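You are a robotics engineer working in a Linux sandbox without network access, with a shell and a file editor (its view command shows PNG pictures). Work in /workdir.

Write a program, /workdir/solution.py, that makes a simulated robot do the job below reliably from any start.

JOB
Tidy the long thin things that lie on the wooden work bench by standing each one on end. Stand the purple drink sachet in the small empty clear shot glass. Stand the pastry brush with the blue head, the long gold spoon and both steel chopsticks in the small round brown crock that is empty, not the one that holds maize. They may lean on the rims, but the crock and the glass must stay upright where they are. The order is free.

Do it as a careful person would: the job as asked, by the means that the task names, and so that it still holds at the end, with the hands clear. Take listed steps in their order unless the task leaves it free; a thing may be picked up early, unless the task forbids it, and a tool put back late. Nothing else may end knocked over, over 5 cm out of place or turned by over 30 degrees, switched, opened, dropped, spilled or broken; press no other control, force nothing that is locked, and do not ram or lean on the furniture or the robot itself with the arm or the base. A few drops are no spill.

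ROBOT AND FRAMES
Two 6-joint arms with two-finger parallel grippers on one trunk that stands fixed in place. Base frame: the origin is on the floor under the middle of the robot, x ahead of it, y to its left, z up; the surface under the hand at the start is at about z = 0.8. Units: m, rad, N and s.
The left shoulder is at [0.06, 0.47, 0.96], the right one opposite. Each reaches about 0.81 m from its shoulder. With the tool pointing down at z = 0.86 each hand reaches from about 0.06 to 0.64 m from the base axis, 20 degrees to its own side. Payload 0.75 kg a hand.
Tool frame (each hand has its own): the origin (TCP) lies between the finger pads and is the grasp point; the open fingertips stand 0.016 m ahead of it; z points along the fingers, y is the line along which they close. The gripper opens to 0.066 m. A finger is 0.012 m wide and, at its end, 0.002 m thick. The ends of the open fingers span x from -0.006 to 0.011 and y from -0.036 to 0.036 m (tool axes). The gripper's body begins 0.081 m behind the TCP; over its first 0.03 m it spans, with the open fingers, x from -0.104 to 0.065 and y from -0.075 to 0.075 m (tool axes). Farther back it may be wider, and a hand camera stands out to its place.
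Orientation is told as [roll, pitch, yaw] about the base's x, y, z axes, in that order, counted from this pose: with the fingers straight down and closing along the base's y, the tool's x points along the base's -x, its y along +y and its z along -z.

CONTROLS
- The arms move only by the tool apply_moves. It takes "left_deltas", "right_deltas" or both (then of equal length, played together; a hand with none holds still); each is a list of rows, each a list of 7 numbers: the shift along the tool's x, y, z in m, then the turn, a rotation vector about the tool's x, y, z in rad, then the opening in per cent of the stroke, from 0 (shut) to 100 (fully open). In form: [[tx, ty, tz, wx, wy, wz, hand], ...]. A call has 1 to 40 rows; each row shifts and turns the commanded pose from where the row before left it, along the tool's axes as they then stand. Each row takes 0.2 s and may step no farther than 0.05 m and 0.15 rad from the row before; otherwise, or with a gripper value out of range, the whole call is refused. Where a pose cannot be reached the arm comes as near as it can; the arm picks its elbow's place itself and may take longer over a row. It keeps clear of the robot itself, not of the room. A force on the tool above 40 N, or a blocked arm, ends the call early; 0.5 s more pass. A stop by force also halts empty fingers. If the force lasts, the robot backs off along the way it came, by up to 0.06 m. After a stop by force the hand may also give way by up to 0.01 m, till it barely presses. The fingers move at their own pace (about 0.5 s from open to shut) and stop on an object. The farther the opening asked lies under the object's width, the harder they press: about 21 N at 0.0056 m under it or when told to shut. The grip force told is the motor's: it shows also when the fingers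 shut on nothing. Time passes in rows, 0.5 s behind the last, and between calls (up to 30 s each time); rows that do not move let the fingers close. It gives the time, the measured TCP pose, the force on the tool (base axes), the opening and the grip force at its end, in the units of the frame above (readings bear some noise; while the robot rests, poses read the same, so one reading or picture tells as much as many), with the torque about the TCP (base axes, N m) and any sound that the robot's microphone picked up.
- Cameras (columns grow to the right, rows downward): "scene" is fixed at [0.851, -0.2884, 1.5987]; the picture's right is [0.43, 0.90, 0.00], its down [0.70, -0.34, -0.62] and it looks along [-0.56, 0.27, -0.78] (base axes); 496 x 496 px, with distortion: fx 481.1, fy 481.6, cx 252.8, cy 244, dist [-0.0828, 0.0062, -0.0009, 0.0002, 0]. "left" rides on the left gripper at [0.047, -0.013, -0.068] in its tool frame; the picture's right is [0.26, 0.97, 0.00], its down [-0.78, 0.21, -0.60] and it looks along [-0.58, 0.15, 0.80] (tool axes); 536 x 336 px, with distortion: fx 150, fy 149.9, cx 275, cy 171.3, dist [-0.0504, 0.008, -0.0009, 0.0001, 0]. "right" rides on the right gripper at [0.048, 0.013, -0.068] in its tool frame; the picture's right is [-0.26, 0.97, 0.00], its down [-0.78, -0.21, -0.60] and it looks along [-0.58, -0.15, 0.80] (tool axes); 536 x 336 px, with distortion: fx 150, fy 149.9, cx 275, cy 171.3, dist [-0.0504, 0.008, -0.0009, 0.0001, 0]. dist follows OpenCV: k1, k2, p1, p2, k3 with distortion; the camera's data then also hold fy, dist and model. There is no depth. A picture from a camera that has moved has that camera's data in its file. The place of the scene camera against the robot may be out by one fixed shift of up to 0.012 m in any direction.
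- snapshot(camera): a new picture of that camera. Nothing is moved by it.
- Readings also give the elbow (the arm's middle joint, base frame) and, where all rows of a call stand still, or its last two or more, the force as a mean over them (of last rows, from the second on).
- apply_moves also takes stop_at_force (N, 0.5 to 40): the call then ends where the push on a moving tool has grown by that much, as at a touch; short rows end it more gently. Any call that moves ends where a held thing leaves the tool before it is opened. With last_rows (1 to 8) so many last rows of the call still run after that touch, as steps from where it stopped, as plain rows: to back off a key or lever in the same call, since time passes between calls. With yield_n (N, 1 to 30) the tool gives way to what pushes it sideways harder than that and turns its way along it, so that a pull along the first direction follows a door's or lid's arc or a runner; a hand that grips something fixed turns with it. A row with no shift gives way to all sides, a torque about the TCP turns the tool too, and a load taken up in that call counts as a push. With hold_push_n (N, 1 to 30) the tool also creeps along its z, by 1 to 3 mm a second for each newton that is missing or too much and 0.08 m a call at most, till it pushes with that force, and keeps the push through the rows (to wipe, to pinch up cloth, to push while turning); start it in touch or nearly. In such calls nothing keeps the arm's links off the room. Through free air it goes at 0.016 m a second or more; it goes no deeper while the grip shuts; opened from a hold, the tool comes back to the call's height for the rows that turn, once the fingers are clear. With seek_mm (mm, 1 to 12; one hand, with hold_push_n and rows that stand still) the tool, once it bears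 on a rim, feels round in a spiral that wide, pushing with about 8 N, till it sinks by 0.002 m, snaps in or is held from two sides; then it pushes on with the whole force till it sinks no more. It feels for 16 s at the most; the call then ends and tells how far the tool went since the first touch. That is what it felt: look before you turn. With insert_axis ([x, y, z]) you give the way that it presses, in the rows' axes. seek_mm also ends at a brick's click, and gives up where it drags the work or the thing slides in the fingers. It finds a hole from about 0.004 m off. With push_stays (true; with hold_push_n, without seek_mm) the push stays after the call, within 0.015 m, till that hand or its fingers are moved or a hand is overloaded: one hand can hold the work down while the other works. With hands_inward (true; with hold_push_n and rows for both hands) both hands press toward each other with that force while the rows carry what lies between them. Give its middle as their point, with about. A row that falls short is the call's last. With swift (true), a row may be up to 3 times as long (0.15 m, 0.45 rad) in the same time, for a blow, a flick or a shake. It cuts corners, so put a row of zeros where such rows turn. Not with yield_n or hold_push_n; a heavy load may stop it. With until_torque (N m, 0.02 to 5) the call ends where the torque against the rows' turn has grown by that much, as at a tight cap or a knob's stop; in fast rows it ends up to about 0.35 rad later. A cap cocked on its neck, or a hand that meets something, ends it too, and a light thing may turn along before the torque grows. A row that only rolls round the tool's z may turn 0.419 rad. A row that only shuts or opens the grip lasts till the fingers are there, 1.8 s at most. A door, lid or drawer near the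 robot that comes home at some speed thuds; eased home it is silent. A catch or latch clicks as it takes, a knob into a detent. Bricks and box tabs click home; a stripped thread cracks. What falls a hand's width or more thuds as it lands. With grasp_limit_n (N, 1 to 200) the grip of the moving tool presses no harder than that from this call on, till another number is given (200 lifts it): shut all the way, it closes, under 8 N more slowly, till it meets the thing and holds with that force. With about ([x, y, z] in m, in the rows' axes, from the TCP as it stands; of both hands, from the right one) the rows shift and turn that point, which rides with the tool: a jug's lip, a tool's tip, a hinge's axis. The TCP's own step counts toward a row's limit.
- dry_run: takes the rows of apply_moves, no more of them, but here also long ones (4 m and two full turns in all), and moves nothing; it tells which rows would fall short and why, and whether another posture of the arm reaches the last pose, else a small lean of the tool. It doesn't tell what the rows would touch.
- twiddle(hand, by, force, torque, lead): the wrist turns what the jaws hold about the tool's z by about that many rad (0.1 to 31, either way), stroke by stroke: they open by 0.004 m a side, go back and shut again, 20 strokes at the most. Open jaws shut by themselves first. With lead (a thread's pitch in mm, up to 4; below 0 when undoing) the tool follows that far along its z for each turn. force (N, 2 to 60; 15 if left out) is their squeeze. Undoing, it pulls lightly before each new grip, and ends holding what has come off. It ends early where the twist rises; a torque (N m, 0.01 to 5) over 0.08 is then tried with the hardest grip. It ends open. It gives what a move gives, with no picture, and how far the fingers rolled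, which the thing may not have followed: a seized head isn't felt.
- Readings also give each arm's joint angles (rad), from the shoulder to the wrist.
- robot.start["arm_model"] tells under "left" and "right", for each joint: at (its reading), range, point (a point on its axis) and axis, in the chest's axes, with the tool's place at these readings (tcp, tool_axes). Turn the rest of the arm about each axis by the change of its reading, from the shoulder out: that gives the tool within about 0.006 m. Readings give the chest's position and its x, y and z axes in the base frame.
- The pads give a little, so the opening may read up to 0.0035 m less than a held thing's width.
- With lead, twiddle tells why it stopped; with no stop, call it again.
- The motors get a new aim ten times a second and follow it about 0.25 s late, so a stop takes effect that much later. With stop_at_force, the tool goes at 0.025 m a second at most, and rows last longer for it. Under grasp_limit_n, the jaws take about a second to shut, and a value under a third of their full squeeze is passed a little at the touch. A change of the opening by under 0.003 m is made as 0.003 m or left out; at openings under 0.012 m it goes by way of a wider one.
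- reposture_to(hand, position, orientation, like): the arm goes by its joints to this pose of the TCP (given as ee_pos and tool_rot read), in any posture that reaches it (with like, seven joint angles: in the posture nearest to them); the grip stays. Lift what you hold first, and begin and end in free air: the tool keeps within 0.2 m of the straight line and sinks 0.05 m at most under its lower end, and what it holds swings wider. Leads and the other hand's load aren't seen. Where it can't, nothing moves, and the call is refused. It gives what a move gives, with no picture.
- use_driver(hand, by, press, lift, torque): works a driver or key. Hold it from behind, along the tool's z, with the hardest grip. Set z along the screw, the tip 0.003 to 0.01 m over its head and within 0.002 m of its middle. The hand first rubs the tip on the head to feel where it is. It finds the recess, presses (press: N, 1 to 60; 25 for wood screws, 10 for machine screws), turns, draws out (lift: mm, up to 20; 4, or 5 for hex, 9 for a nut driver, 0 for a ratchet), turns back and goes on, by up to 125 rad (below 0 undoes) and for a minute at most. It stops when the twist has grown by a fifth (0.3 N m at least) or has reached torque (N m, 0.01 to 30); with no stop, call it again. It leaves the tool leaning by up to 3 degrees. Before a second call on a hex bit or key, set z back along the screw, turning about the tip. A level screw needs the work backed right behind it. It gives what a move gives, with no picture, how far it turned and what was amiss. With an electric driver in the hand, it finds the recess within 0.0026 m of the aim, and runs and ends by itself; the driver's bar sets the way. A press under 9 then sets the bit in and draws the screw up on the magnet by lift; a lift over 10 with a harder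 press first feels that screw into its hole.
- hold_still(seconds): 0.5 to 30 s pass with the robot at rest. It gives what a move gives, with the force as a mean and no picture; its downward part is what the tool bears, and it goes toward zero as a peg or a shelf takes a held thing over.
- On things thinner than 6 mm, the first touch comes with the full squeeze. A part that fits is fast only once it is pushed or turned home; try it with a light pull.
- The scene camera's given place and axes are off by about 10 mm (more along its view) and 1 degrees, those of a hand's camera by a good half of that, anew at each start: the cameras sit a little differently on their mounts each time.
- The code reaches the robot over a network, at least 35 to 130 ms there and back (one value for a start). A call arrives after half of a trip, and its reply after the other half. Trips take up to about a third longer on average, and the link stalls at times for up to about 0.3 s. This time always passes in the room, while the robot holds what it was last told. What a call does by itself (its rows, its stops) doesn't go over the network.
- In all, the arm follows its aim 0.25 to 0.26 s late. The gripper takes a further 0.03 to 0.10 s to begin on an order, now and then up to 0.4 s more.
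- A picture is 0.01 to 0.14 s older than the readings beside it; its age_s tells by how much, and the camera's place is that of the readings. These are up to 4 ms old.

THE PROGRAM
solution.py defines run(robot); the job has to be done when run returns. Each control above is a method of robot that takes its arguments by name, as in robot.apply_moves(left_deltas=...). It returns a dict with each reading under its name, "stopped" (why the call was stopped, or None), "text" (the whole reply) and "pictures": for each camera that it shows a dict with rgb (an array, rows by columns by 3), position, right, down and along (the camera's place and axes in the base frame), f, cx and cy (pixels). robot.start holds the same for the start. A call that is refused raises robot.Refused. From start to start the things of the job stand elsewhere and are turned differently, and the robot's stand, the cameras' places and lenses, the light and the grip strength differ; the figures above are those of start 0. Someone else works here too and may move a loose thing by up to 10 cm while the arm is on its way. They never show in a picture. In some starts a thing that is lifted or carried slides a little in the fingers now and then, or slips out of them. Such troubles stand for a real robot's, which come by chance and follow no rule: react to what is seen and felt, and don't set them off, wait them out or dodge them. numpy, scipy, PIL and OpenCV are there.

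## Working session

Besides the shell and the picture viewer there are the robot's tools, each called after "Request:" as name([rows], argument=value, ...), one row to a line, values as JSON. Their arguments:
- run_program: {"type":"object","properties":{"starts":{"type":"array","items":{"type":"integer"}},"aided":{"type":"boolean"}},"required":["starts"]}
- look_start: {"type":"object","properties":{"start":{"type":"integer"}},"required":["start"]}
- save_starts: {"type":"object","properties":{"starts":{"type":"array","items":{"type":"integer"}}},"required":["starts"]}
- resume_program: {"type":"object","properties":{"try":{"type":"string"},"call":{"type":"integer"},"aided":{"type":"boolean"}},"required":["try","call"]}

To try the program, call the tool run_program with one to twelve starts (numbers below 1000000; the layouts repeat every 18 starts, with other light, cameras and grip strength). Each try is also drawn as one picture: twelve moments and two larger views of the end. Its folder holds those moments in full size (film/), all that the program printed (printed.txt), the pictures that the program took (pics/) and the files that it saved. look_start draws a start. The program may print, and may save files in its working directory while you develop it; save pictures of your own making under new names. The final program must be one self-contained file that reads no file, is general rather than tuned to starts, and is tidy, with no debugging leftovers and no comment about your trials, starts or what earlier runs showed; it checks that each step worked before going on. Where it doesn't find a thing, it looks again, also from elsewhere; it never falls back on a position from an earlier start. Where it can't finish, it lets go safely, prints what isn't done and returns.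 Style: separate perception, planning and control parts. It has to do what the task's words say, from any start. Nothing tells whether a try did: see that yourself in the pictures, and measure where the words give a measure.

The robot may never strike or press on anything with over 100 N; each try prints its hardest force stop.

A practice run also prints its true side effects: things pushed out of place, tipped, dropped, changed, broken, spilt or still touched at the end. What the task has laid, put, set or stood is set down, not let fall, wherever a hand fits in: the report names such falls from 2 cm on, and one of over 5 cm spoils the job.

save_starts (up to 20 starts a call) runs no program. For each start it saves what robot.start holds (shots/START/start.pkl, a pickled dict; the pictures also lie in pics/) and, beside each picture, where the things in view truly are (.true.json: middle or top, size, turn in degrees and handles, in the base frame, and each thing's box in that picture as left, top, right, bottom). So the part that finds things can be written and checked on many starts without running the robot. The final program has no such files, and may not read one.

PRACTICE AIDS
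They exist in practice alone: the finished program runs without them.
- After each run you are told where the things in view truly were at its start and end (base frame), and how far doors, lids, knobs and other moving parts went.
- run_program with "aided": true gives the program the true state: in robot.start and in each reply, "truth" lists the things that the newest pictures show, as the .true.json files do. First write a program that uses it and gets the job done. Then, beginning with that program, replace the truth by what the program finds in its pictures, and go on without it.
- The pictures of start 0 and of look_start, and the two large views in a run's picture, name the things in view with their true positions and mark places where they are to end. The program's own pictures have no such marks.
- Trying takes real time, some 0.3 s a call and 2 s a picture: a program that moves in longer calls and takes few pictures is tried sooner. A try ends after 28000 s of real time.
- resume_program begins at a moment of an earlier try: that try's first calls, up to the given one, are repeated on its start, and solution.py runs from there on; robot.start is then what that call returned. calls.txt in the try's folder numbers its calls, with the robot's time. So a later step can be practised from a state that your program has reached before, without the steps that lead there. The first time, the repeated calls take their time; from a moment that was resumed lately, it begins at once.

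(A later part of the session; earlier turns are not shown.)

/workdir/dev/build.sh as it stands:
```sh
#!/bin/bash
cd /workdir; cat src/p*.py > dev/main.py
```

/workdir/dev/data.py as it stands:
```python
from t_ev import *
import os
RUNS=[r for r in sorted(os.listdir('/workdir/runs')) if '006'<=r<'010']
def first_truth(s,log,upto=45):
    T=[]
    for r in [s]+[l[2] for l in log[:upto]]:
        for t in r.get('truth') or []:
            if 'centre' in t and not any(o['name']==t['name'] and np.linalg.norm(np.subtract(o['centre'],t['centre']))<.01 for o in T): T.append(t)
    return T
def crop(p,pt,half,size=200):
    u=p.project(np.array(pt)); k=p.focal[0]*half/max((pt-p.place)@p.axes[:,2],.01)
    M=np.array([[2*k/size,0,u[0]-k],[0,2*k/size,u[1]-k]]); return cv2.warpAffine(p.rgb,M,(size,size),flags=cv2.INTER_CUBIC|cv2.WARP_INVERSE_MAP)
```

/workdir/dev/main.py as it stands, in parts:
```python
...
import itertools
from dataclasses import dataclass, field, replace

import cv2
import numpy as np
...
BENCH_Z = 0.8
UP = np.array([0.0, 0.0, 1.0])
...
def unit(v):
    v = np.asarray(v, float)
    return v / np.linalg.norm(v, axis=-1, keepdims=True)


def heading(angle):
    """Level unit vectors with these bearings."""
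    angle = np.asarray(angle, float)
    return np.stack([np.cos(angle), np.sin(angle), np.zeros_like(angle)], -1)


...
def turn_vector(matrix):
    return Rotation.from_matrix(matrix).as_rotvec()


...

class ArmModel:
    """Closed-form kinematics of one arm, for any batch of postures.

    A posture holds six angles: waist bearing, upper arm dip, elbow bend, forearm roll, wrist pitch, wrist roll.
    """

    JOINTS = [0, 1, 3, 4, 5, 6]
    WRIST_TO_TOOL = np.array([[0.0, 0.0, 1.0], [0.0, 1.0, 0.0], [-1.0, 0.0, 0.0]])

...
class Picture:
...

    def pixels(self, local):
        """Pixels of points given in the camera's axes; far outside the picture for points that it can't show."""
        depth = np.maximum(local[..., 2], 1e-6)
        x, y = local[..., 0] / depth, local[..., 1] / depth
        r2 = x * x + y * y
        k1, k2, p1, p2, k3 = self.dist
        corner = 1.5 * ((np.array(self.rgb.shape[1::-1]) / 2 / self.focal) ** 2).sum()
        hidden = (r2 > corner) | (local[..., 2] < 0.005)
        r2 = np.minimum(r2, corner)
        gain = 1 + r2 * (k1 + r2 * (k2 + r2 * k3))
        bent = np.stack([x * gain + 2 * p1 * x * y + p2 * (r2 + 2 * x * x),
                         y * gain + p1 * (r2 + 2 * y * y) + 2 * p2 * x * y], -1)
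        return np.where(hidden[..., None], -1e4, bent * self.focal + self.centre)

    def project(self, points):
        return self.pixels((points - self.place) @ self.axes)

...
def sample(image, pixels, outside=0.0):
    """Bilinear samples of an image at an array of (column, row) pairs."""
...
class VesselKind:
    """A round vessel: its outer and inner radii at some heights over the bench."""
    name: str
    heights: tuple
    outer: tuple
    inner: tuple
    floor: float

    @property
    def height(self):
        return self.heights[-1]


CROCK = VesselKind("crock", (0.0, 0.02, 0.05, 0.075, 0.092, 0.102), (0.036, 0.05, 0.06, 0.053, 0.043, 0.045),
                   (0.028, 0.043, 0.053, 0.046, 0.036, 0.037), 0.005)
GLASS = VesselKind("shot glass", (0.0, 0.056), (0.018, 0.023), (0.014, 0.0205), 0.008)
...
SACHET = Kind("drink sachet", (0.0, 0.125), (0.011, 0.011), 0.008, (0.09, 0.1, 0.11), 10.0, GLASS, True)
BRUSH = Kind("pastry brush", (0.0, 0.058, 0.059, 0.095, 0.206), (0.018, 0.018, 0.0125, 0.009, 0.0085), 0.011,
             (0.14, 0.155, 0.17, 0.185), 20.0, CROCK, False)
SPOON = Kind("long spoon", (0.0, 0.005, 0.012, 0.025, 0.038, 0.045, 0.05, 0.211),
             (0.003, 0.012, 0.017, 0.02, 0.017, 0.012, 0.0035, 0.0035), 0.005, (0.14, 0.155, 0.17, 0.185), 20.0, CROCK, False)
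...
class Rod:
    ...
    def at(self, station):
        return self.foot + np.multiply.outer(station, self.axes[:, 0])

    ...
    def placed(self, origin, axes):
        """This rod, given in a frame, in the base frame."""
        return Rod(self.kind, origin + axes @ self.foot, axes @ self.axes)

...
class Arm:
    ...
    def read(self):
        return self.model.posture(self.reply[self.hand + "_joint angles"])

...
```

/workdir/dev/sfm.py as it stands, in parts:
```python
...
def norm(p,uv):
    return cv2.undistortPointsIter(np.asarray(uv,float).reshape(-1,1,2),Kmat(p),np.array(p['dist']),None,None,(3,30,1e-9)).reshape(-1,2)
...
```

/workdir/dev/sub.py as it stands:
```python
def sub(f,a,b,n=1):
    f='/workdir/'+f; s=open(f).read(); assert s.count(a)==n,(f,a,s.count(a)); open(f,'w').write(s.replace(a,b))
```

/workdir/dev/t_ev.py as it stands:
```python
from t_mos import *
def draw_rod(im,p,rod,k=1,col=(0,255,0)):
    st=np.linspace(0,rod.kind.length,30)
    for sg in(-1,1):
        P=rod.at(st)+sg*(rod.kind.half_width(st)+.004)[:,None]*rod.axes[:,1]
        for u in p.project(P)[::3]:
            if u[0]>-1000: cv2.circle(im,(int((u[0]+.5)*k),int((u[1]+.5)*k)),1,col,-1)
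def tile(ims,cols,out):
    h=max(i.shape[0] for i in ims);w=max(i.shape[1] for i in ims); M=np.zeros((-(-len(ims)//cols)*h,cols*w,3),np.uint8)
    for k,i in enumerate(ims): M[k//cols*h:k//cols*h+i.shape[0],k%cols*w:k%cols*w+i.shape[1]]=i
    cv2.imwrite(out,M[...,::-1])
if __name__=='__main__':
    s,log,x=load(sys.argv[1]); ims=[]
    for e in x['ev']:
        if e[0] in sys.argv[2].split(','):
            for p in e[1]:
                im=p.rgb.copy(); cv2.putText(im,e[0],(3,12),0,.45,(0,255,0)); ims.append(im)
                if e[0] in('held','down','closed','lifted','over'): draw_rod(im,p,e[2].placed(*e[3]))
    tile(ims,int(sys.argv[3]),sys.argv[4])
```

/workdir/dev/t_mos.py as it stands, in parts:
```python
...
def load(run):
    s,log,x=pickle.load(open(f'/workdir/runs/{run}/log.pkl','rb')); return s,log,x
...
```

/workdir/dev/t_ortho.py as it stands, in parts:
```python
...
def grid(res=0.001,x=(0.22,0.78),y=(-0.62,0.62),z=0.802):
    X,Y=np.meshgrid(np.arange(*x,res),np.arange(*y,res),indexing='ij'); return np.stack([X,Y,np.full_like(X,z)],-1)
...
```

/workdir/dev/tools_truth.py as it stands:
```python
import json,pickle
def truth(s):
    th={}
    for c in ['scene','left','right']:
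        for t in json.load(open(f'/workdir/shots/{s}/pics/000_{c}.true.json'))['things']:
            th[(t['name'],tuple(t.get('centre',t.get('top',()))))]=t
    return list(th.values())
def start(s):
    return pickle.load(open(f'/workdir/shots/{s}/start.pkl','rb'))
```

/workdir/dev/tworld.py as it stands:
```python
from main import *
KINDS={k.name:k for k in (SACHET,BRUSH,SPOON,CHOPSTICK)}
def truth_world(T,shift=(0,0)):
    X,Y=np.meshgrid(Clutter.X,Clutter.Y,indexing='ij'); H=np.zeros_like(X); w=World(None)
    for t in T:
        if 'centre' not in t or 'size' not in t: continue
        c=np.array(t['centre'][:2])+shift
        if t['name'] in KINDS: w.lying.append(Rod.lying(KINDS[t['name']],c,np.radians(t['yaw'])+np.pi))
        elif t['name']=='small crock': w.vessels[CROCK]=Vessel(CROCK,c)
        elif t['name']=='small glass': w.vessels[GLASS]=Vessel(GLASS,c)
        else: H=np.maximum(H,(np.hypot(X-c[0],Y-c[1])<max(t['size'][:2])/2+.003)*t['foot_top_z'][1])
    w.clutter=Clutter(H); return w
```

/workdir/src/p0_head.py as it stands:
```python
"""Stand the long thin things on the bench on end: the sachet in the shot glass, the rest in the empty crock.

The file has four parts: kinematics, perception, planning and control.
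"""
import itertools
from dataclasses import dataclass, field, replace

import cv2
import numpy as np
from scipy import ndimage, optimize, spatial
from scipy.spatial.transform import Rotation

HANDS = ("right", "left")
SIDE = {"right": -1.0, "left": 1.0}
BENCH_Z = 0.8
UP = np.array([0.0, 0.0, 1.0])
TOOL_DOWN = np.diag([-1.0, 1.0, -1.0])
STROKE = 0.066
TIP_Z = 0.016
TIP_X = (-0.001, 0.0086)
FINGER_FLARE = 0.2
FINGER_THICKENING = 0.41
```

View /workdir/pics/a.png

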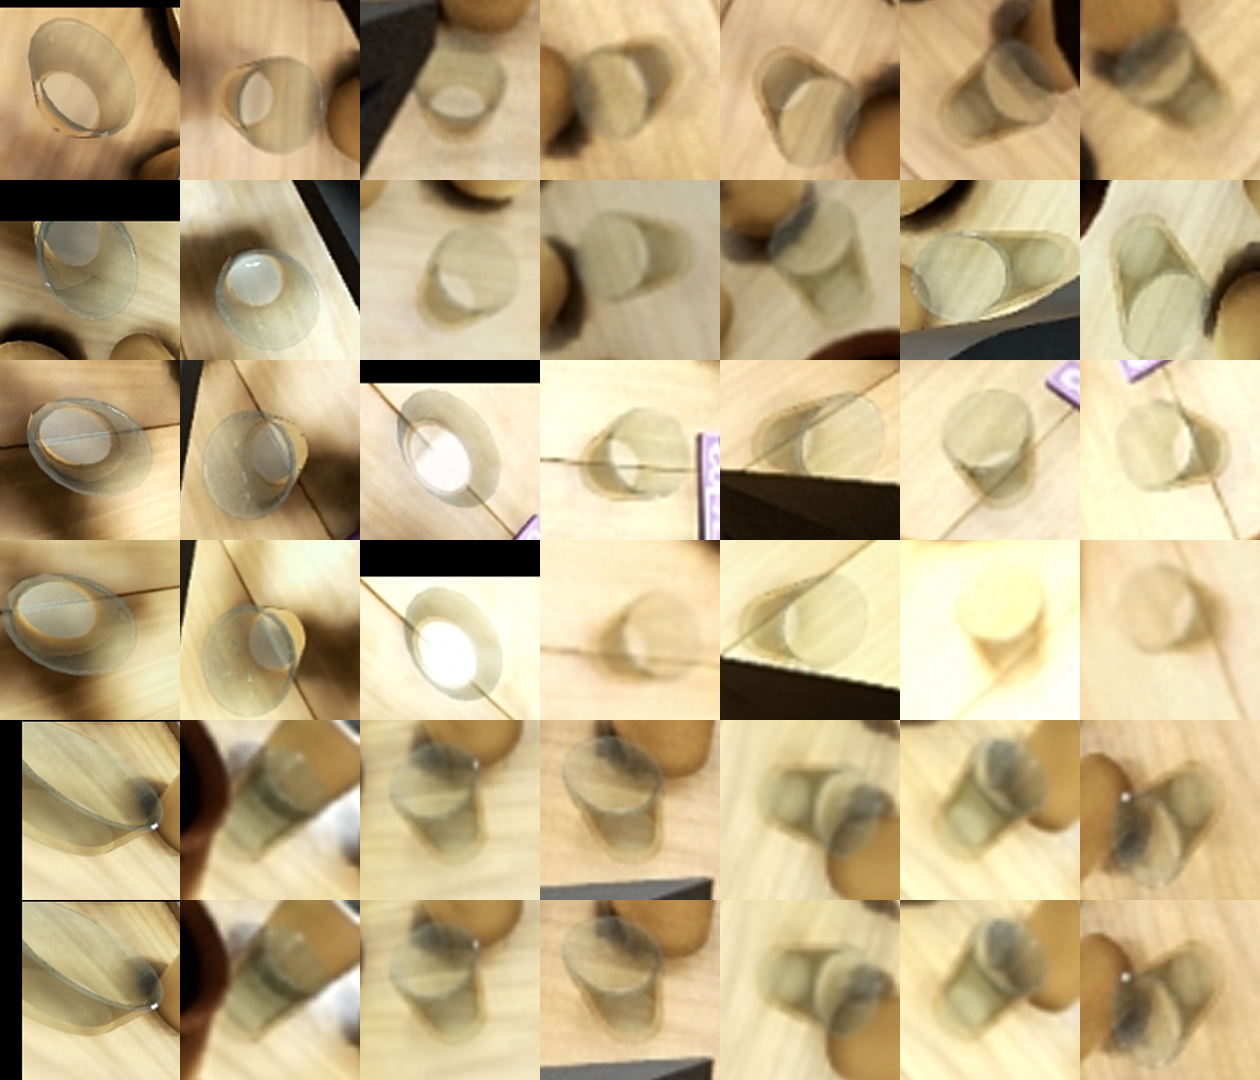

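```bash
cd /workdir/dev && cat > t_col.py <<'E'
from data import *
from tworld import *
np.set_printoptions(precision=2,suppress=True,linewidth=170)
def tones(rgb):
    r,g,b=np.moveaxis(np.log(rgb.astype(np.float32)+12),-1,0); return np.stack([(r+g+b)/3,r-g,b-(r+g)/2],-1)
A={}
for run in RUNS:
    s,log,x=load(run); T=first_truth(s,log); w=truth_world(T,(.005,0)); out=[]
    G=grid(.01,(.37,.54),(-.5,.5))
    for p in x['pics']:
        t=tones(p.rgb); fr=p.free.astype(np.float32)
        def S(P):
            u=p.project(P); ok=(sample(fr,u)>.99)&(np.linalg.norm(P-p.place,axis=-1)<.33); return sample(t,u)[ok]
        v=S(G)
        if len(v)<50: continue
        wood=np.median(v,0); A.setdefault('wood',[]).append(wood)
        for r in w.lying:
            if r.kind is SACHET: nm,P='sachet',r.at(np.linspace(.01,.115,20))
            elif r.kind is BRUSH: nm,P='head',r.at(np.linspace(.012,.045,20))
            elif r.kind is SPOON: nm,P='bowl',r.at(np.linspace(.015,.035,20))
            else: continue
            v=S(P)
            if len(v)>10: A.setdefault(nm,[]).append(np.median(v,0)-[wood[0],0,0]); A.setdefault(nm+'-w',[]).append(np.median(v,0)-wood)
        v=S(np.r_[w.vessels[CROCK].centre,.85]+np.random.normal(size=(30,3))*.015)
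        if len(v)>10: A.setdefault('crock',[]).append(np.median(v,0)-[wood[0],0,0])
for k,v in A.items(): print(k.ljust(9),len(v),*np.percentile(v,[2,15,50,85,98],axis=0).T)
E
python t_col.py; python - <<'E'
import sys; sys.path.insert(0,'/workdir/dev')
from tools_truth import *
for t in truth(0):
    if 'size' in t: print(t['name'],t['centre'],t['size'],t['foot_top_z'])
E
```

```text
wood      338 [4.97 5.25 5.38 5.48 5.53] [-0.    0.04  0.09  0.13  0.16] [-0.39 -0.31 -0.23 -0.16 -0.11]
head      66 [-1.13 -0.42 -0.29 -0.16 -0.12] [-0.29 -0.23 -0.15 -0.1  -0.07] [0.21 0.25 0.33 0.44 0.58]
head-w    66 [-1.13 -0.42 -0.29 -0.16 -0.12] [-0.34 -0.26 -0.21 -0.15 -0.13] [0.36 0.42 0.52 0.63 0.78]
crock     108 [-2.74 -2.4  -1.63 -0.22  0.26] [-0.01  0.04  0.21  0.56  0.68] [-0.79 -0.57 -0.21 -0.03  0.01]
sachet    63 [-0.47  0.01  0.1   0.22  0.28] [-0.01  0.01  0.04  0.11  0.21] [-0.02  0.01  0.04  0.1   0.15]
sachet-w  63 [-0.47  0.01  0.1   0.22  0.28] [-0.11 -0.07 -0.03  0.02  0.13] [0.14 0.21 0.28 0.34 0.41]
bowl      58 [-0.46 -0.08  0.13  0.18  0.26] [-0.01 -0.    0.    0.07  0.18] [-0.67 -0.45 -0.02 -0.    0.  ]
bowl-w    58 [-0.46 -0.08  0.13  0.18  0.26] [-0.13 -0.1  -0.07 -0.03  0.05] [-0.32 -0.12  0.18  0.26  0.36]
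drink sachet [0.514, -0.194, 0.804] [0.125, 0.022, 0.008] [0.8, 0.808]
pastry brush [0.376, -0.348, 0.806] [0.206, 0.036, 0.011] [0.8, 0.811]
long spoon [0.434, 0.209, 0.802] [0.211, 0.04, 0.007] [0.797, 0.808]
steel chopstick [0.456, -0.228, 0.802] [0.224, 0.006, 0.003] [0.8, 0.803]
steel chopstick [0.402, 0.147, 0.802] [0.224, 0.006, 0.003] [0.8, 0.803]
small crock [0.415, -0.089, 0.851] [0.12, 0.12, 0.102] [0.8, 0.902]
small glass [0.531, -0.099, 0.828] [0.046, 0.047, 0.056] [0.8, 0.856]
garlic clove [0.604, -0.375, 0.81] [0.034, 0.018, 0.017] [0.798, 0.822]
stone mortar [0.665, -0.22, 0.843] [0.156, 0.148, 0.086] [0.8, 0.886]
side dish plate [0.62, -0.375, 0.81] [0.108, 0.108, 0.019] [0.8, 0.819]
garlic clove [0.628, -0.375, 0.81] [0.034, 0.018, 0.017] [0.798, 0.822]
wooden pestle [0.715, -0.335, 0.895] [0.042, 0.042, 0.19] [0.8, 0.99]
tea cup [0.675, -0.08, 0.833] [0.076, 0.076, 0.066] [0.8, 0.866]
rice wine bowl [0.63, 0.142, 0.823] [0.116, 0.118, 0.046] [0.8, 0.846]
steel cup [0.655, 0.01, 0.839] [0.072, 0.072, 0.078] [0.8, 0.878]
```

```bash
cd /workdir/dev && cat > t_hv.py <<'E'
from data import *
ims=[]
for run in sys.argv[2:]:
    s,log,x=load(run); last=None
    for e in x['ev']:
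        if e[0]==sys.argv[1]:
            r=e[2].placed(*e[3]) if e[3] else e[2]
            if last is not None and r.kind.name==last.kind.name and e[0]=='held' and np.linalg.norm(r.foot-last.foot)<.02 and r.kind is not CHOPSTICK: continue
            last=r
            ims+=[crop(p,r.at(r.kind.length*(.35 if e[0]=='held' else .6)),r.kind.length*.7,250) for p in e[1]]
tile(ims[:25],5,'/workdir/pics/a.png')
E
python t_hv.py held 009_start108 009_start110 009_start114
```

```text
(no output)
```

View /workdir/pics/a.png

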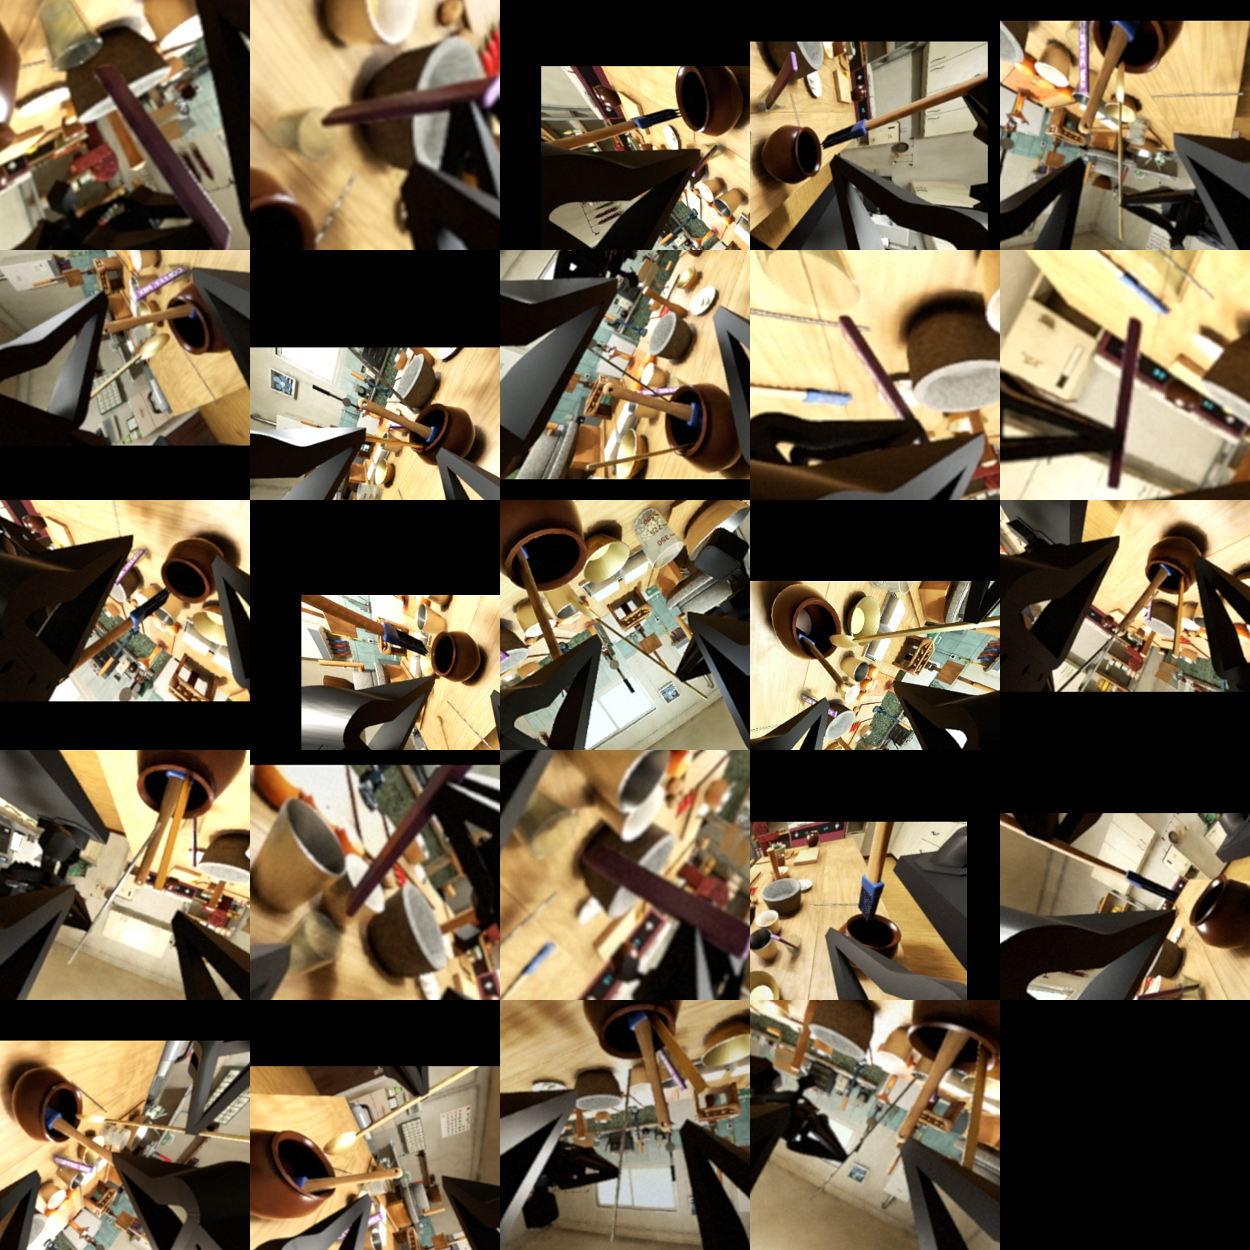

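```bash
cd /workdir/dev && cat > t_df.py <<'E'
from data import *
ims=[]
for run in sys.argv[1:]:
    s,log,x=load(run); ev=x['ev']
    for i,e in enumerate(ev):
        if e[0]=='free' and e[2].kind in(CHOPSTICK,SPOON):
            a=ev[i-2][1][-1]; b=ev[i-1][1][0]; c=e[1][0]; r=e[2]
            print(run,r.kind.name,np.linalg.norm(a.place-c.place)*1000,np.degrees(turn_vector(a.axes.T@c.axes)),np.degrees(turn_vector(b.axes.T@c.axes)),np.median(a.rgb),np.median(b.rgb),np.median(c.rgb))
            A,C=[cv2.GaussianBlur(np.log(p.rgb+20.),(0,0),.6) for p in(a,c)]; D=C-A; D-=np.median(D,(0,1))
            ims+=[c.rgb,np.clip(128+D*250,0,255).astype(np.uint8)]
tile(ims[:8],2,'/workdir/pics/a.png')
E
python t_df.py 009_start108 009_start114
```

```text
009_start108 long spoon 0.782344063429811 [-0.01 -0.05 -0.04] [-0. -0. -0.] 124.0 130.0 126.0
009_start108 steel chopstick 0.31764865126571623 [ 0.06 -0.05  0.03] [0. 0. 0.] 101.0 117.0 121.0
009_start108 steel chopstick 0.3345361488027658 [0.13 0.02 0.18] [-0. -0.  0.] 74.0 74.0 73.0
009_start114 long spoon 0.09796357722787391 [0.   0.05 0.03] [0. 0. 0.] 107.0 100.0 115.0
009_start114 steel chopstick 0.13834271589494682 [-0.04 -0.02  0.01] [ 0. -0.  0.] 76.0 71.0 72.0
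009_start114 steel chopstick 0.22224704676329887 [-0.05  0.03  0.02] [-0.  0. -0.] 87.0 89.0 92.0
```

View /workdir/pics/a.png

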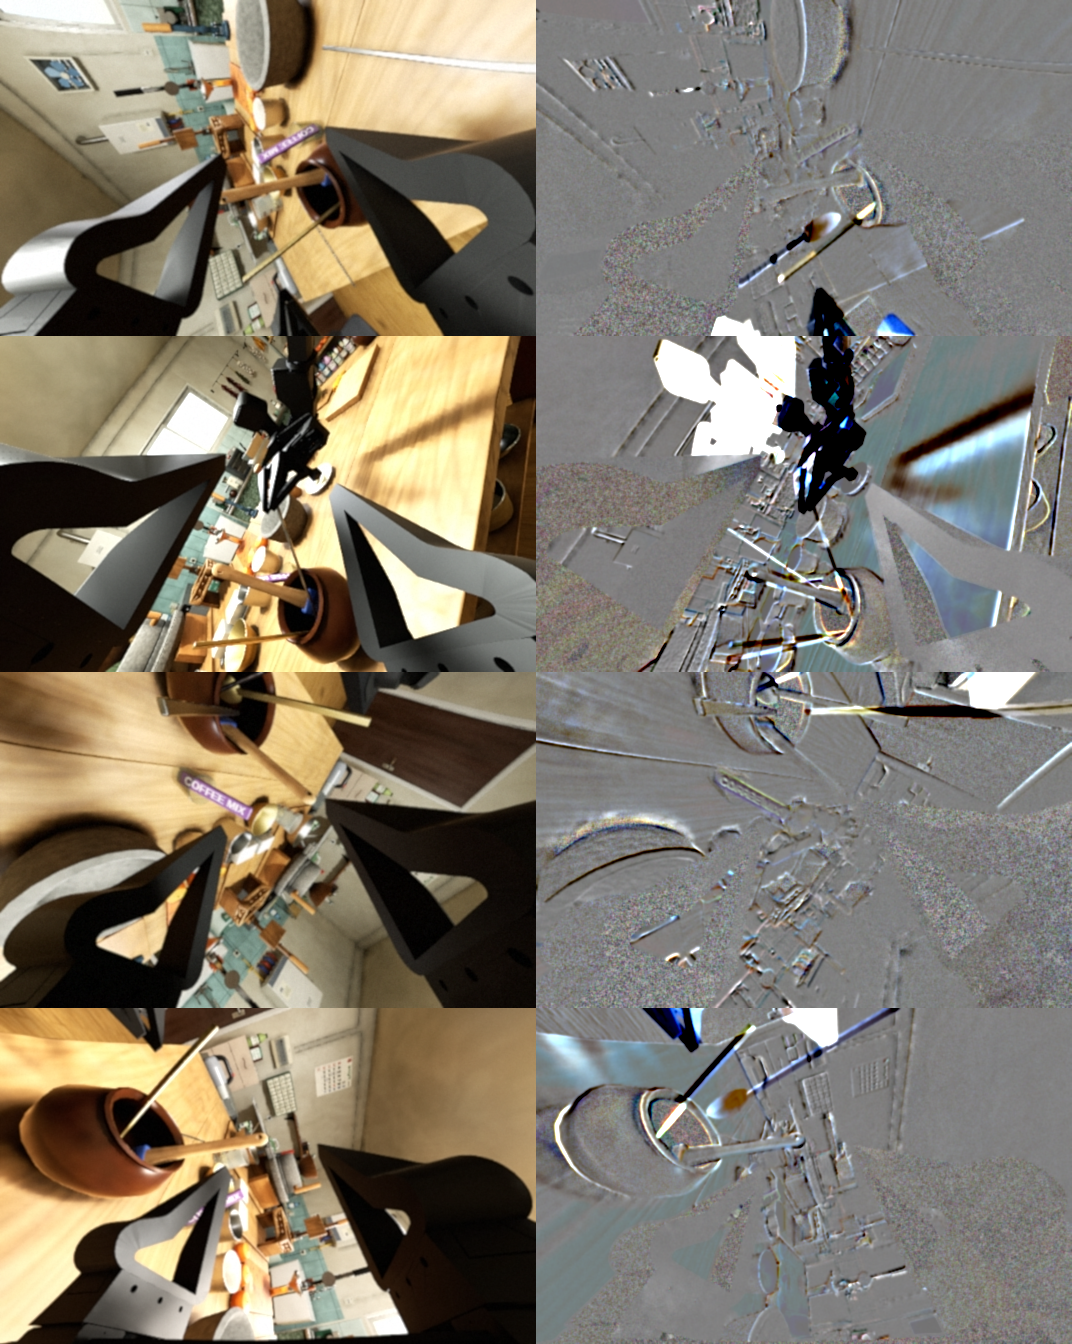

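```bash
cd /workdir/dev && python - <<'E'
from sub import sub
sub('src/p0_head.py','from dataclasses import dataclass, field, replace\n','from dataclasses import dataclass, field\nfrom functools import cached_property\n')
sub('src/p1_kin.py','''class ArmModel:''','''def search(score, starts, spread, rounds=6, count=150):
    """The best few parameter sets and their scores, by a random search that narrows from round to round."""
    best, random = np.atleast_2d(starts), np.random.default_rng(0)
    for step in range(rounds):
        trials = best[random.integers(len(best), size=count)]
        trials = np.concatenate([best, trials + 0.6 ** step * np.asarray(spread) * random.normal(size=trials.shape)])
        scores = score(trials)
        order = np.argsort(-scores)[:6]
        best = trials[order]
    return best, scores[order]


class ArmModel:''')
sub('src/p2_cam.py','''    def pixels(self, local):''','''    @cached_property
    def tones(self):
        """Brightness, redness and blueness of each pixel, on a scale where the exposure only adds to the first."""
        red, green, blue = cv2.split(cv2.GaussianBlur(np.log(self.rgb + np.float32(20)), (0, 0), 0.6))
        return cv2.merge([(red + green + blue) / 3, 2.5 * (red - green), 2 * blue - red - green])

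    def shows(self, points):
        return sample(self.free.astype(np.float32), self.project(points)) > 0.99

    def pixels(self, local):''')
E
cat > ../src/p4_see.py <<'E'


# ----------------------------------------------------------------------------------------------------------------
# Perception: finding the things in the pictures
# ----------------------------------------------------------------------------------------------------------------

def soft(value, half):
    """Rises from zero to one, and is a half where the value is `half`. Keeps the sign."""
    return value * np.abs(value) / (value * value + half * half)


def level_grid(xs, ys, z):
    return np.stack(np.meshgrid(xs, ys, [z], indexing="ij"), -1)[:, :, 0]


def vessel_outline(kind, centres, picture):
    """For vessels at these centres: pixels just inside and just outside their outlines."""
    heights, radii = np.array(kind.heights), np.array(kind.outer)
    base = np.c_[centres, np.full(len(centres), BENCH_Z)]
    back = picture.place - base - UP * kind.height / 2
    distance = np.linalg.norm(back, axis=-1)[:, None, None]
    across = unit(np.cross(UP, back))
    angles = np.linspace(0, 2 * np.pi, 28, endpoint=False)[:, None]
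    outward = np.cos(angles) * across[:, None] + np.sin(angles) * np.cross(unit(back), across)[:, None]
    normals = unit(outward + back[:, None] * radii.max() / distance ** 2)
    level = np.linalg.norm(normals[..., :2], axis=-1, keepdims=True)
    ring = (level * radii + normals[..., 2:] * heights).argmax(-1)[..., None]
    points = base[:, None] + radii[ring] * normals * [1, 1, 0] / level + heights[ring] * UP
    step = outward * 1.4 * distance / picture.focal[0]
    return picture.project(points - step), picture.project(points + step)


def vessel_scores(kind, centres, pictures):
    """How much of a vessel's outline the pictures show at each centre: 0 for none of it, 1 for all."""
    total, weight = np.zeros(len(centres)), np.full(len(centres), 10.0)
    for picture in pictures:
        distance = np.linalg.norm(np.c_[centres, np.full(len(centres), BENCH_Z)] - picture.place, axis=1)
        near = np.flatnonzero(distance < 0.45)
        if not len(near):
            continue
        inner, outer = (sample(picture.masked, pixels, np.nan) for pixels in vessel_outline(kind, centres[near], picture))
        shade = (outer - inner) @ np.float32(kind.shade)
        shown = np.isfinite(shade) * np.minimum(0.25 / distance[near, None], 1.0) ** 2
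        total[near] += (shown * soft(np.nan_to_num(shade), 1.0)).sum(1)
        weight[near] += shown.sum(1)
    return total / weight
E
python - <<'E'
import sys; sys.path.insert(0,'/workdir/dev')
from sub import sub
sub('src/p2_cam.py','''    def shows(self, points):''','''    @property
    def masked(self):
        return np.where(self.free[..., None], self.tones, np.float32("nan"))

    def shows(self, points):''')
E
sh build.sh; cat > t_ves.py <<'E'
from data import *
np.set_printoptions(precision=2,suppress=True,linewidth=170)
from dataclasses import replace
import main
for kind,nm,sh in((CROCK,'small crock',[3,0,0]),(GLASS,'small glass',[15,15,0])):
  object.__setattr__(kind,'shade',sh); V=[]
  for run in RUNS:
    s,log,x=load(run); T=first_truth(s,log); c=np.array([t for t in T if t['name']==nm][0]['centre'][:2]); pics=x['pics']
    b,sc=search(lambda c:vessel_scores(kind,c,pics),c+[.005,0],[.005,.005]); print(run[4:],(b[0]-c)*1000,'%.2f'%sc[0],end='; ')
    for p in pics:
        if np.linalg.norm(p.place-[*c,.8])<.35:
            i,o=(sample(p.masked,u,np.nan)[0] for u in vessel_outline(kind,b[:1],p)); V.append(o-i)
  V=np.concatenate(V); V=V[np.isfinite(V[:,0])]; print('\n',np.percentile(V,[10,25,50,75,90],axis=0).T)
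E
python t_ves.py
```

```text
start0 [2.67 5.26] 0.46; start1 [8.85 1.17] 0.49; start0 [2.71 3.87] 0.47; start101 [ 0.97 -3.35] 0.51; start102 [-2.4  4.2] 0.53; start103 [-3.73 -1.56] 0.38; start104 [-6.42 -2.17] 0.48; start105 [-2.07  0.91] 0.50; start106 [1.34 2.41] 0.52; start107 [-3.53  3.78] 0.49; start108 [3.21 4.74] 0.52; start109 [7.39 2.58] 0.51; start110 [-1.16 -4.16] 0.44; start111 [-11.1    0.85] 0.46; start112 [ 2.11 -0.69] 0.47; start113 [4.92 2.96] 0.41; start114 [-3.69  3.17] 0.55; 
 [[ 0.06  0.29  0.53  0.78  1.13]
 [-0.86 -0.6  -0.38 -0.17 -0.06]
 [ 0.01  0.18  0.4   0.67  0.83]]
start0 [ 3.47 -1.27] 0.42; start1 [13.07 -0.43] 0.55; start0 [ 3.3  -1.39] 0.40; start101 [ 4.12 -5.89] 0.60; start102 [-2.98  2.01] 0.40; start103 [ 3.82 -3.73] 0.55; start104 [-3.38 -5.81] 0.50; start105 [-2.34 -0.55] 0.55; start106 [11.13 -7.84] 0.10; start107 [-0.15  1.02] 0.57; start108 [2.74 0.19] 0.49; start109 [11.63 -0.33] 0.62; start110 [-4.44 -5.44] 0.40; start111 [ 0.39 -4.79] 0.37; start112 [ 3.78 -1.42] 0.55; start113 [9.61 3.91] 0.67; start114 [-0.61  1.06] 0.57; 
 [[-0.    0.04  0.09  0.15  0.21]
 [-0.1  -0.06 -0.01  0.04  0.1 ]
 [-0.11  0.    0.08  0.17  0.26]]
```

```bash
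cd /workdir/dev && cat > t_ves2.py <<'E'
from data import *
ims=[]
def crop2(p,pt,half,pts,size=250):
    u=p.project(np.array(pt)); k=p.focal[0]*half/max((pt-p.place)@p.axes[:,2],.01); im=crop(p,pt,half,size)
    for col,P in zip(((0,255,0),(255,0,255),(0,255,255)),pts):
        for q in P:
            if q[0]>-999: cv2.circle(im,tuple(np.rint((q-u+k)*size/(2*k)).astype(int).tolist()),1,col,-1)
    return im
if __name__=='__main__':
  for kind,nm,sh in((CROCK,'small crock',[3,0,0]),(GLASS,'small glass',[15,0,5])):
    object.__setattr__(kind,'shade',sh)
    for run in ('009_start108','009_start114'):
        s,log,x=load(run); T=first_truth(s,log); c=np.array([t for t in T if t['name']==nm][0]['centre'][:2]); pics=x['pics']
        b,sc=search(lambda c:vessel_scores(kind,c,pics),c+[.005,0],[.005,.005]); m=np.r_[b[0],.8+kind.height/2]
        ps=sorted([p for p in pics if p.shows(m[None])[0]],key=lambda p:np.linalg.norm(p.place-m))[:9:2]
        ims+=[crop2(p,m,kind.height*.9,[u[0] for u in vessel_outline(kind,b[:1],p)]) for p in ps]
  tile(ims,5,'/workdir/pics/a.png')
E
python t_ves2.py
```

```text
(no output)
```

View /workdir/pics/a.png

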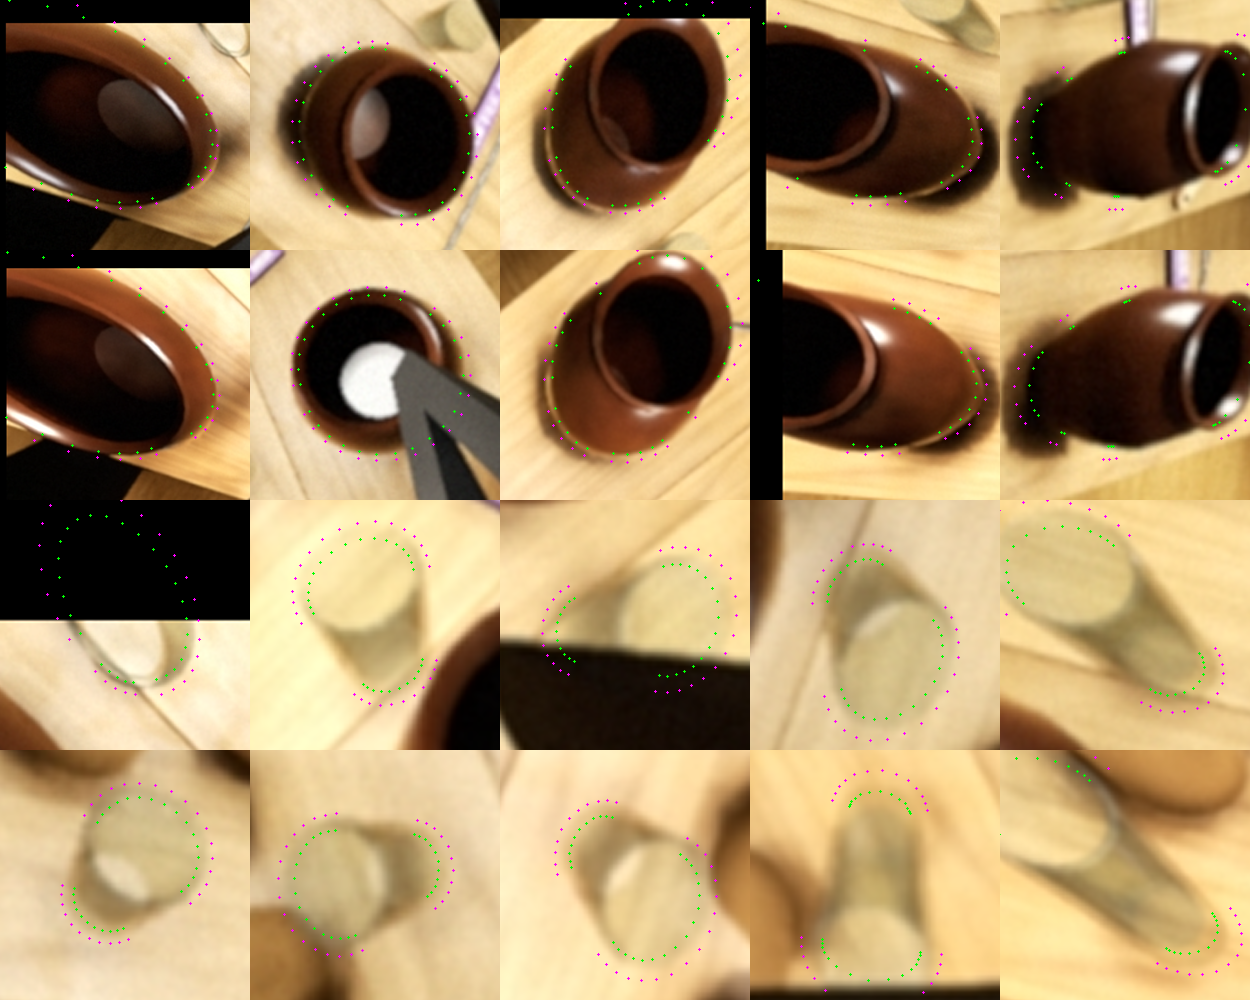

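```bash
cd /workdir/dev && python - <<'E'
s=open('/workdir/src/p4_see.py').read()
a=s.index('def vessel_outline'); 
s=s[:a]+'''def vessel_outline(kind, centres, picture):
    """For vessels at these centres: points on their outlines, the ways out from these, and the share of each."""
    heights, radii = np.array(kind.heights), np.array(kind.outer)
    base = np.c_[centres, np.full(len(centres), BENCH_Z)]
    back = picture.place - base - UP * kind.height / 2
    across = unit(np.cross(UP, back))
    angles = np.linspace(0, 2 * np.pi, 21)[:, None]
    outward = np.cos(angles) * across[:, None] + np.sin(angles) * np.cross(unit(back), across)[:, None]
    normals = outward + (back * radii.max() / (back ** 2).sum(1, keepdims=True))[:, None]
    level = np.linalg.norm(normals[..., :2], axis=-1, keepdims=True)
    ring = (level * radii + normals[..., 2:] * heights).argmax(-1)[..., None]
    corners = base[:, None] + radii[ring] * normals * [1, 1, 0] / level + heights[ring] * UP
    sides = np.diff(corners, axis=1)
    points = np.concatenate([corners[:, :-1] + share * sides for share in (0.25, 0.75)], 1)
    lengths = np.tile(np.linalg.norm(sides, axis=-1), 2)
    return points, np.tile(unit(outward[:, 1:] + outward[:, :-1]), (2, 1)), lengths / lengths.sum(1, keepdims=True)


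def vessel_mouth(kind, centres):
    """Like the outline, for the inner edge of the rim."""
    outward = heading(np.linspace(0, 2 * np.pi, 20, endpoint=False))
    points = np.c_[centres, np.full(len(centres), BENCH_Z + kind.mouth[1])][:, None] + kind.mouth[0] * outward
    return points, outward, np.full(points.shape[:-1], 1 / len(outward))


def step_across(picture, points, outward):
    """How the tones change from just inside these points to just outside them. NaN where they aren't shown."""
    pixels = picture.project(points)
    step = picture.project(points + 0.001 * outward) - pixels
    step *= 1.3 / np.maximum(np.linalg.norm(step, axis=-1, keepdims=True), 1e-6)
    return sample(picture.masked, pixels + step, np.nan) - sample(picture.masked, pixels - step, np.nan)


def vessel_scores(kind, centres, pictures):
    """How much of a vessel's outline and mouth the pictures show at each centre, from 0 for none to 1 for all."""
    total, weight = np.zeros(len(centres)), np.full(len(centres), 0.4)
    for picture in pictures:
        distance = np.linalg.norm(np.c_[centres, np.full(len(centres), BENCH_Z)] - picture.place, axis=1)
        near = np.flatnonzero(distance < 0.45)
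        if not len(near):
            continue
        for is_mouth in (False, True):
            points, outward, shares = vessel_mouth(kind, centres[near]) if is_mouth else vessel_outline(kind, centres[near], picture)
            shade = step_across(picture, points, outward) @ np.float32(kind.mouth_shade if is_mouth else kind.shade)
            shown = np.isfinite(shade) * shares * np.minimum(0.25 / distance[near, None], 1.0) ** 2
            shade = np.nan_to_num(np.abs(shade) if is_mouth and kind.clear else shade)
            total[near] += (shown * soft(shade, 1.0)).sum(1)
            weight[near] += shown.sum(1)
    return total / weight
'''
open('/workdir/src/p4_see.py','w').write(s)
from sub import sub
sub('src/p2_cam.py','''    @property
    def masked(self):''','''    @cached_property
    def masked(self):''')
E
sh build.sh; cat > t_ves3.py <<'E'
from data import *
from types import SimpleNamespace as NS
np.set_printoptions(precision=4,suppress=True,linewidth=170)
K={'small crock':NS(heights=np.array([0,.008,.02,.035,.05,.063,.075,.086,.094,.098,.102]),outer=np.array([.036,.043,.05,.057,.06,.058,.053,.046,.046,.046,.043]),height=.102,mouth=[.037,.1],shade=[1.,-2,0],mouth_shade=[2,0,0],clear=False),
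 'small glass':NS(heights=np.array([0,.028,.056]),outer=np.array([.018,.0205,.023]),height=.056,mouth=[.022,.056],shade=[10,0,4],mouth_shade=[10,0,4],clear=True)}
for nm,k in K.items():
  D=[]
  for run in RUNS[3::2]:
    s,log,x=load(run); T=first_truth(s,log); c=np.array([t for t in T if t['name']==nm][0]['centre'][:2])
    D.append([run,c,c+[.003,0],sorted(x['pics'],key=lambda p:np.linalg.norm(p.place[:2]-c))[:9]])
  del s,log,x
  for it in range(3):
    for d in D: d[2]=search(lambda c:vessel_scores(k,c,d[3]),d[2],[.005/(1+it)]*2,count=60)[0][0]
    f=lambda:np.mean([vessel_scores(k,d[2][None],d[3])[0] for d in D])
    for arr,idx in [(k.mouth,0),(k.mouth,1)]+[(k.outer,i) for i in range(len(k.outer))]:
        v0=arr[idx]; r=[]
        for dv in np.array([0,-2,-1,-.5,.5,1,2])*.001: arr[idx]=v0+dv; r.append((f(),-abs(dv),dv))
        arr[idx]=v0+max(r)[2]
    print(nm,'%.3f'%f(),k.outer,np.array(k.mouth))
  print([(d[0][-3:],((d[2]-d[1])*1000).round(1).tolist()) for d in D])
  for g in (lambda d,p:vessel_outline(k,d[2][None],p),lambda d,p:vessel_mouth(k,d[2][None])):
    V=np.concatenate([step_across(p,*g(d,p)[:2])[0] for d in D for p in d[3]]); V=V[np.isfinite(V[:,0])]; print(np.percentile(V,[10,25,50,75,90],axis=0).T.round(2).tolist())
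E
time python t_ves3.py
```

```text
small crock 0.406 [0.036 0.041 0.052 0.059 0.058 0.056 0.053 0.046 0.046 0.046 0.041] [0.0365 0.098 ]
small crock 0.428 [0.036  0.041  0.054  0.06   0.059  0.0555 0.053  0.046  0.046  0.046  0.04  ] [0.0365 0.096 ]
small crock 0.449 [0.036  0.041  0.056  0.058  0.059  0.056  0.053  0.046  0.046  0.0455 0.0395] [0.037 0.094]
[('101', [1.4, -4.1]), ('103', [3.4, -4.5]), ('105', [-0.8, -1.2]), ('107', [-0.5, 2.0]), ('109', [8.3, -1.0]), ('111', [0.8, -2.4]), ('113', [4.3, 1.5])]
[[0.03, 0.26, 0.57, 0.8, 1.05], [-0.8, -0.6, -0.39, -0.18, -0.07], [-0.03, 0.16, 0.4, 0.61, 0.78]]
[[-0.09, 0.27, 0.53, 0.73, 0.93], [-0.19, 0.12, 0.43, 0.66, 0.87], [-0.94, -0.81, -0.61, -0.27, 0.0]]
small glass 0.521 [0.0185 0.0215 0.023 ] [0.023 0.058]
small glass 0.532 [0.0185 0.0215 0.023 ] [0.023 0.058]
small glass 0.532 [0.0185 0.0215 0.023 ] [0.023 0.058]
[('101', [-1.7, -5.2]), ('103', [4.8, -3.5]), ('105', [-2.1, 0.4]), ('107', [-0.8, 0.7]), ('109', [8.0, -0.8]), ('111', [-0.3, -3.8]), ('113', [0.4, 3.3])]
[[-0.04, 0.04, 0.09, 0.14, 0.21], [-0.09, -0.05, -0.01, 0.05, 0.15], [-0.19, -0.02, 0.07, 0.15, 0.23]]
[[-0.27, -0.11, 0.03, 0.1, 0.18], [-0.04, 0.0, 0.04, 0.11, 0.19], [-0.32, -0.2, -0.04, 0.05, 0.11]]
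real	0m16.134s
user	0m15.364s
sys	0m0.531s
```

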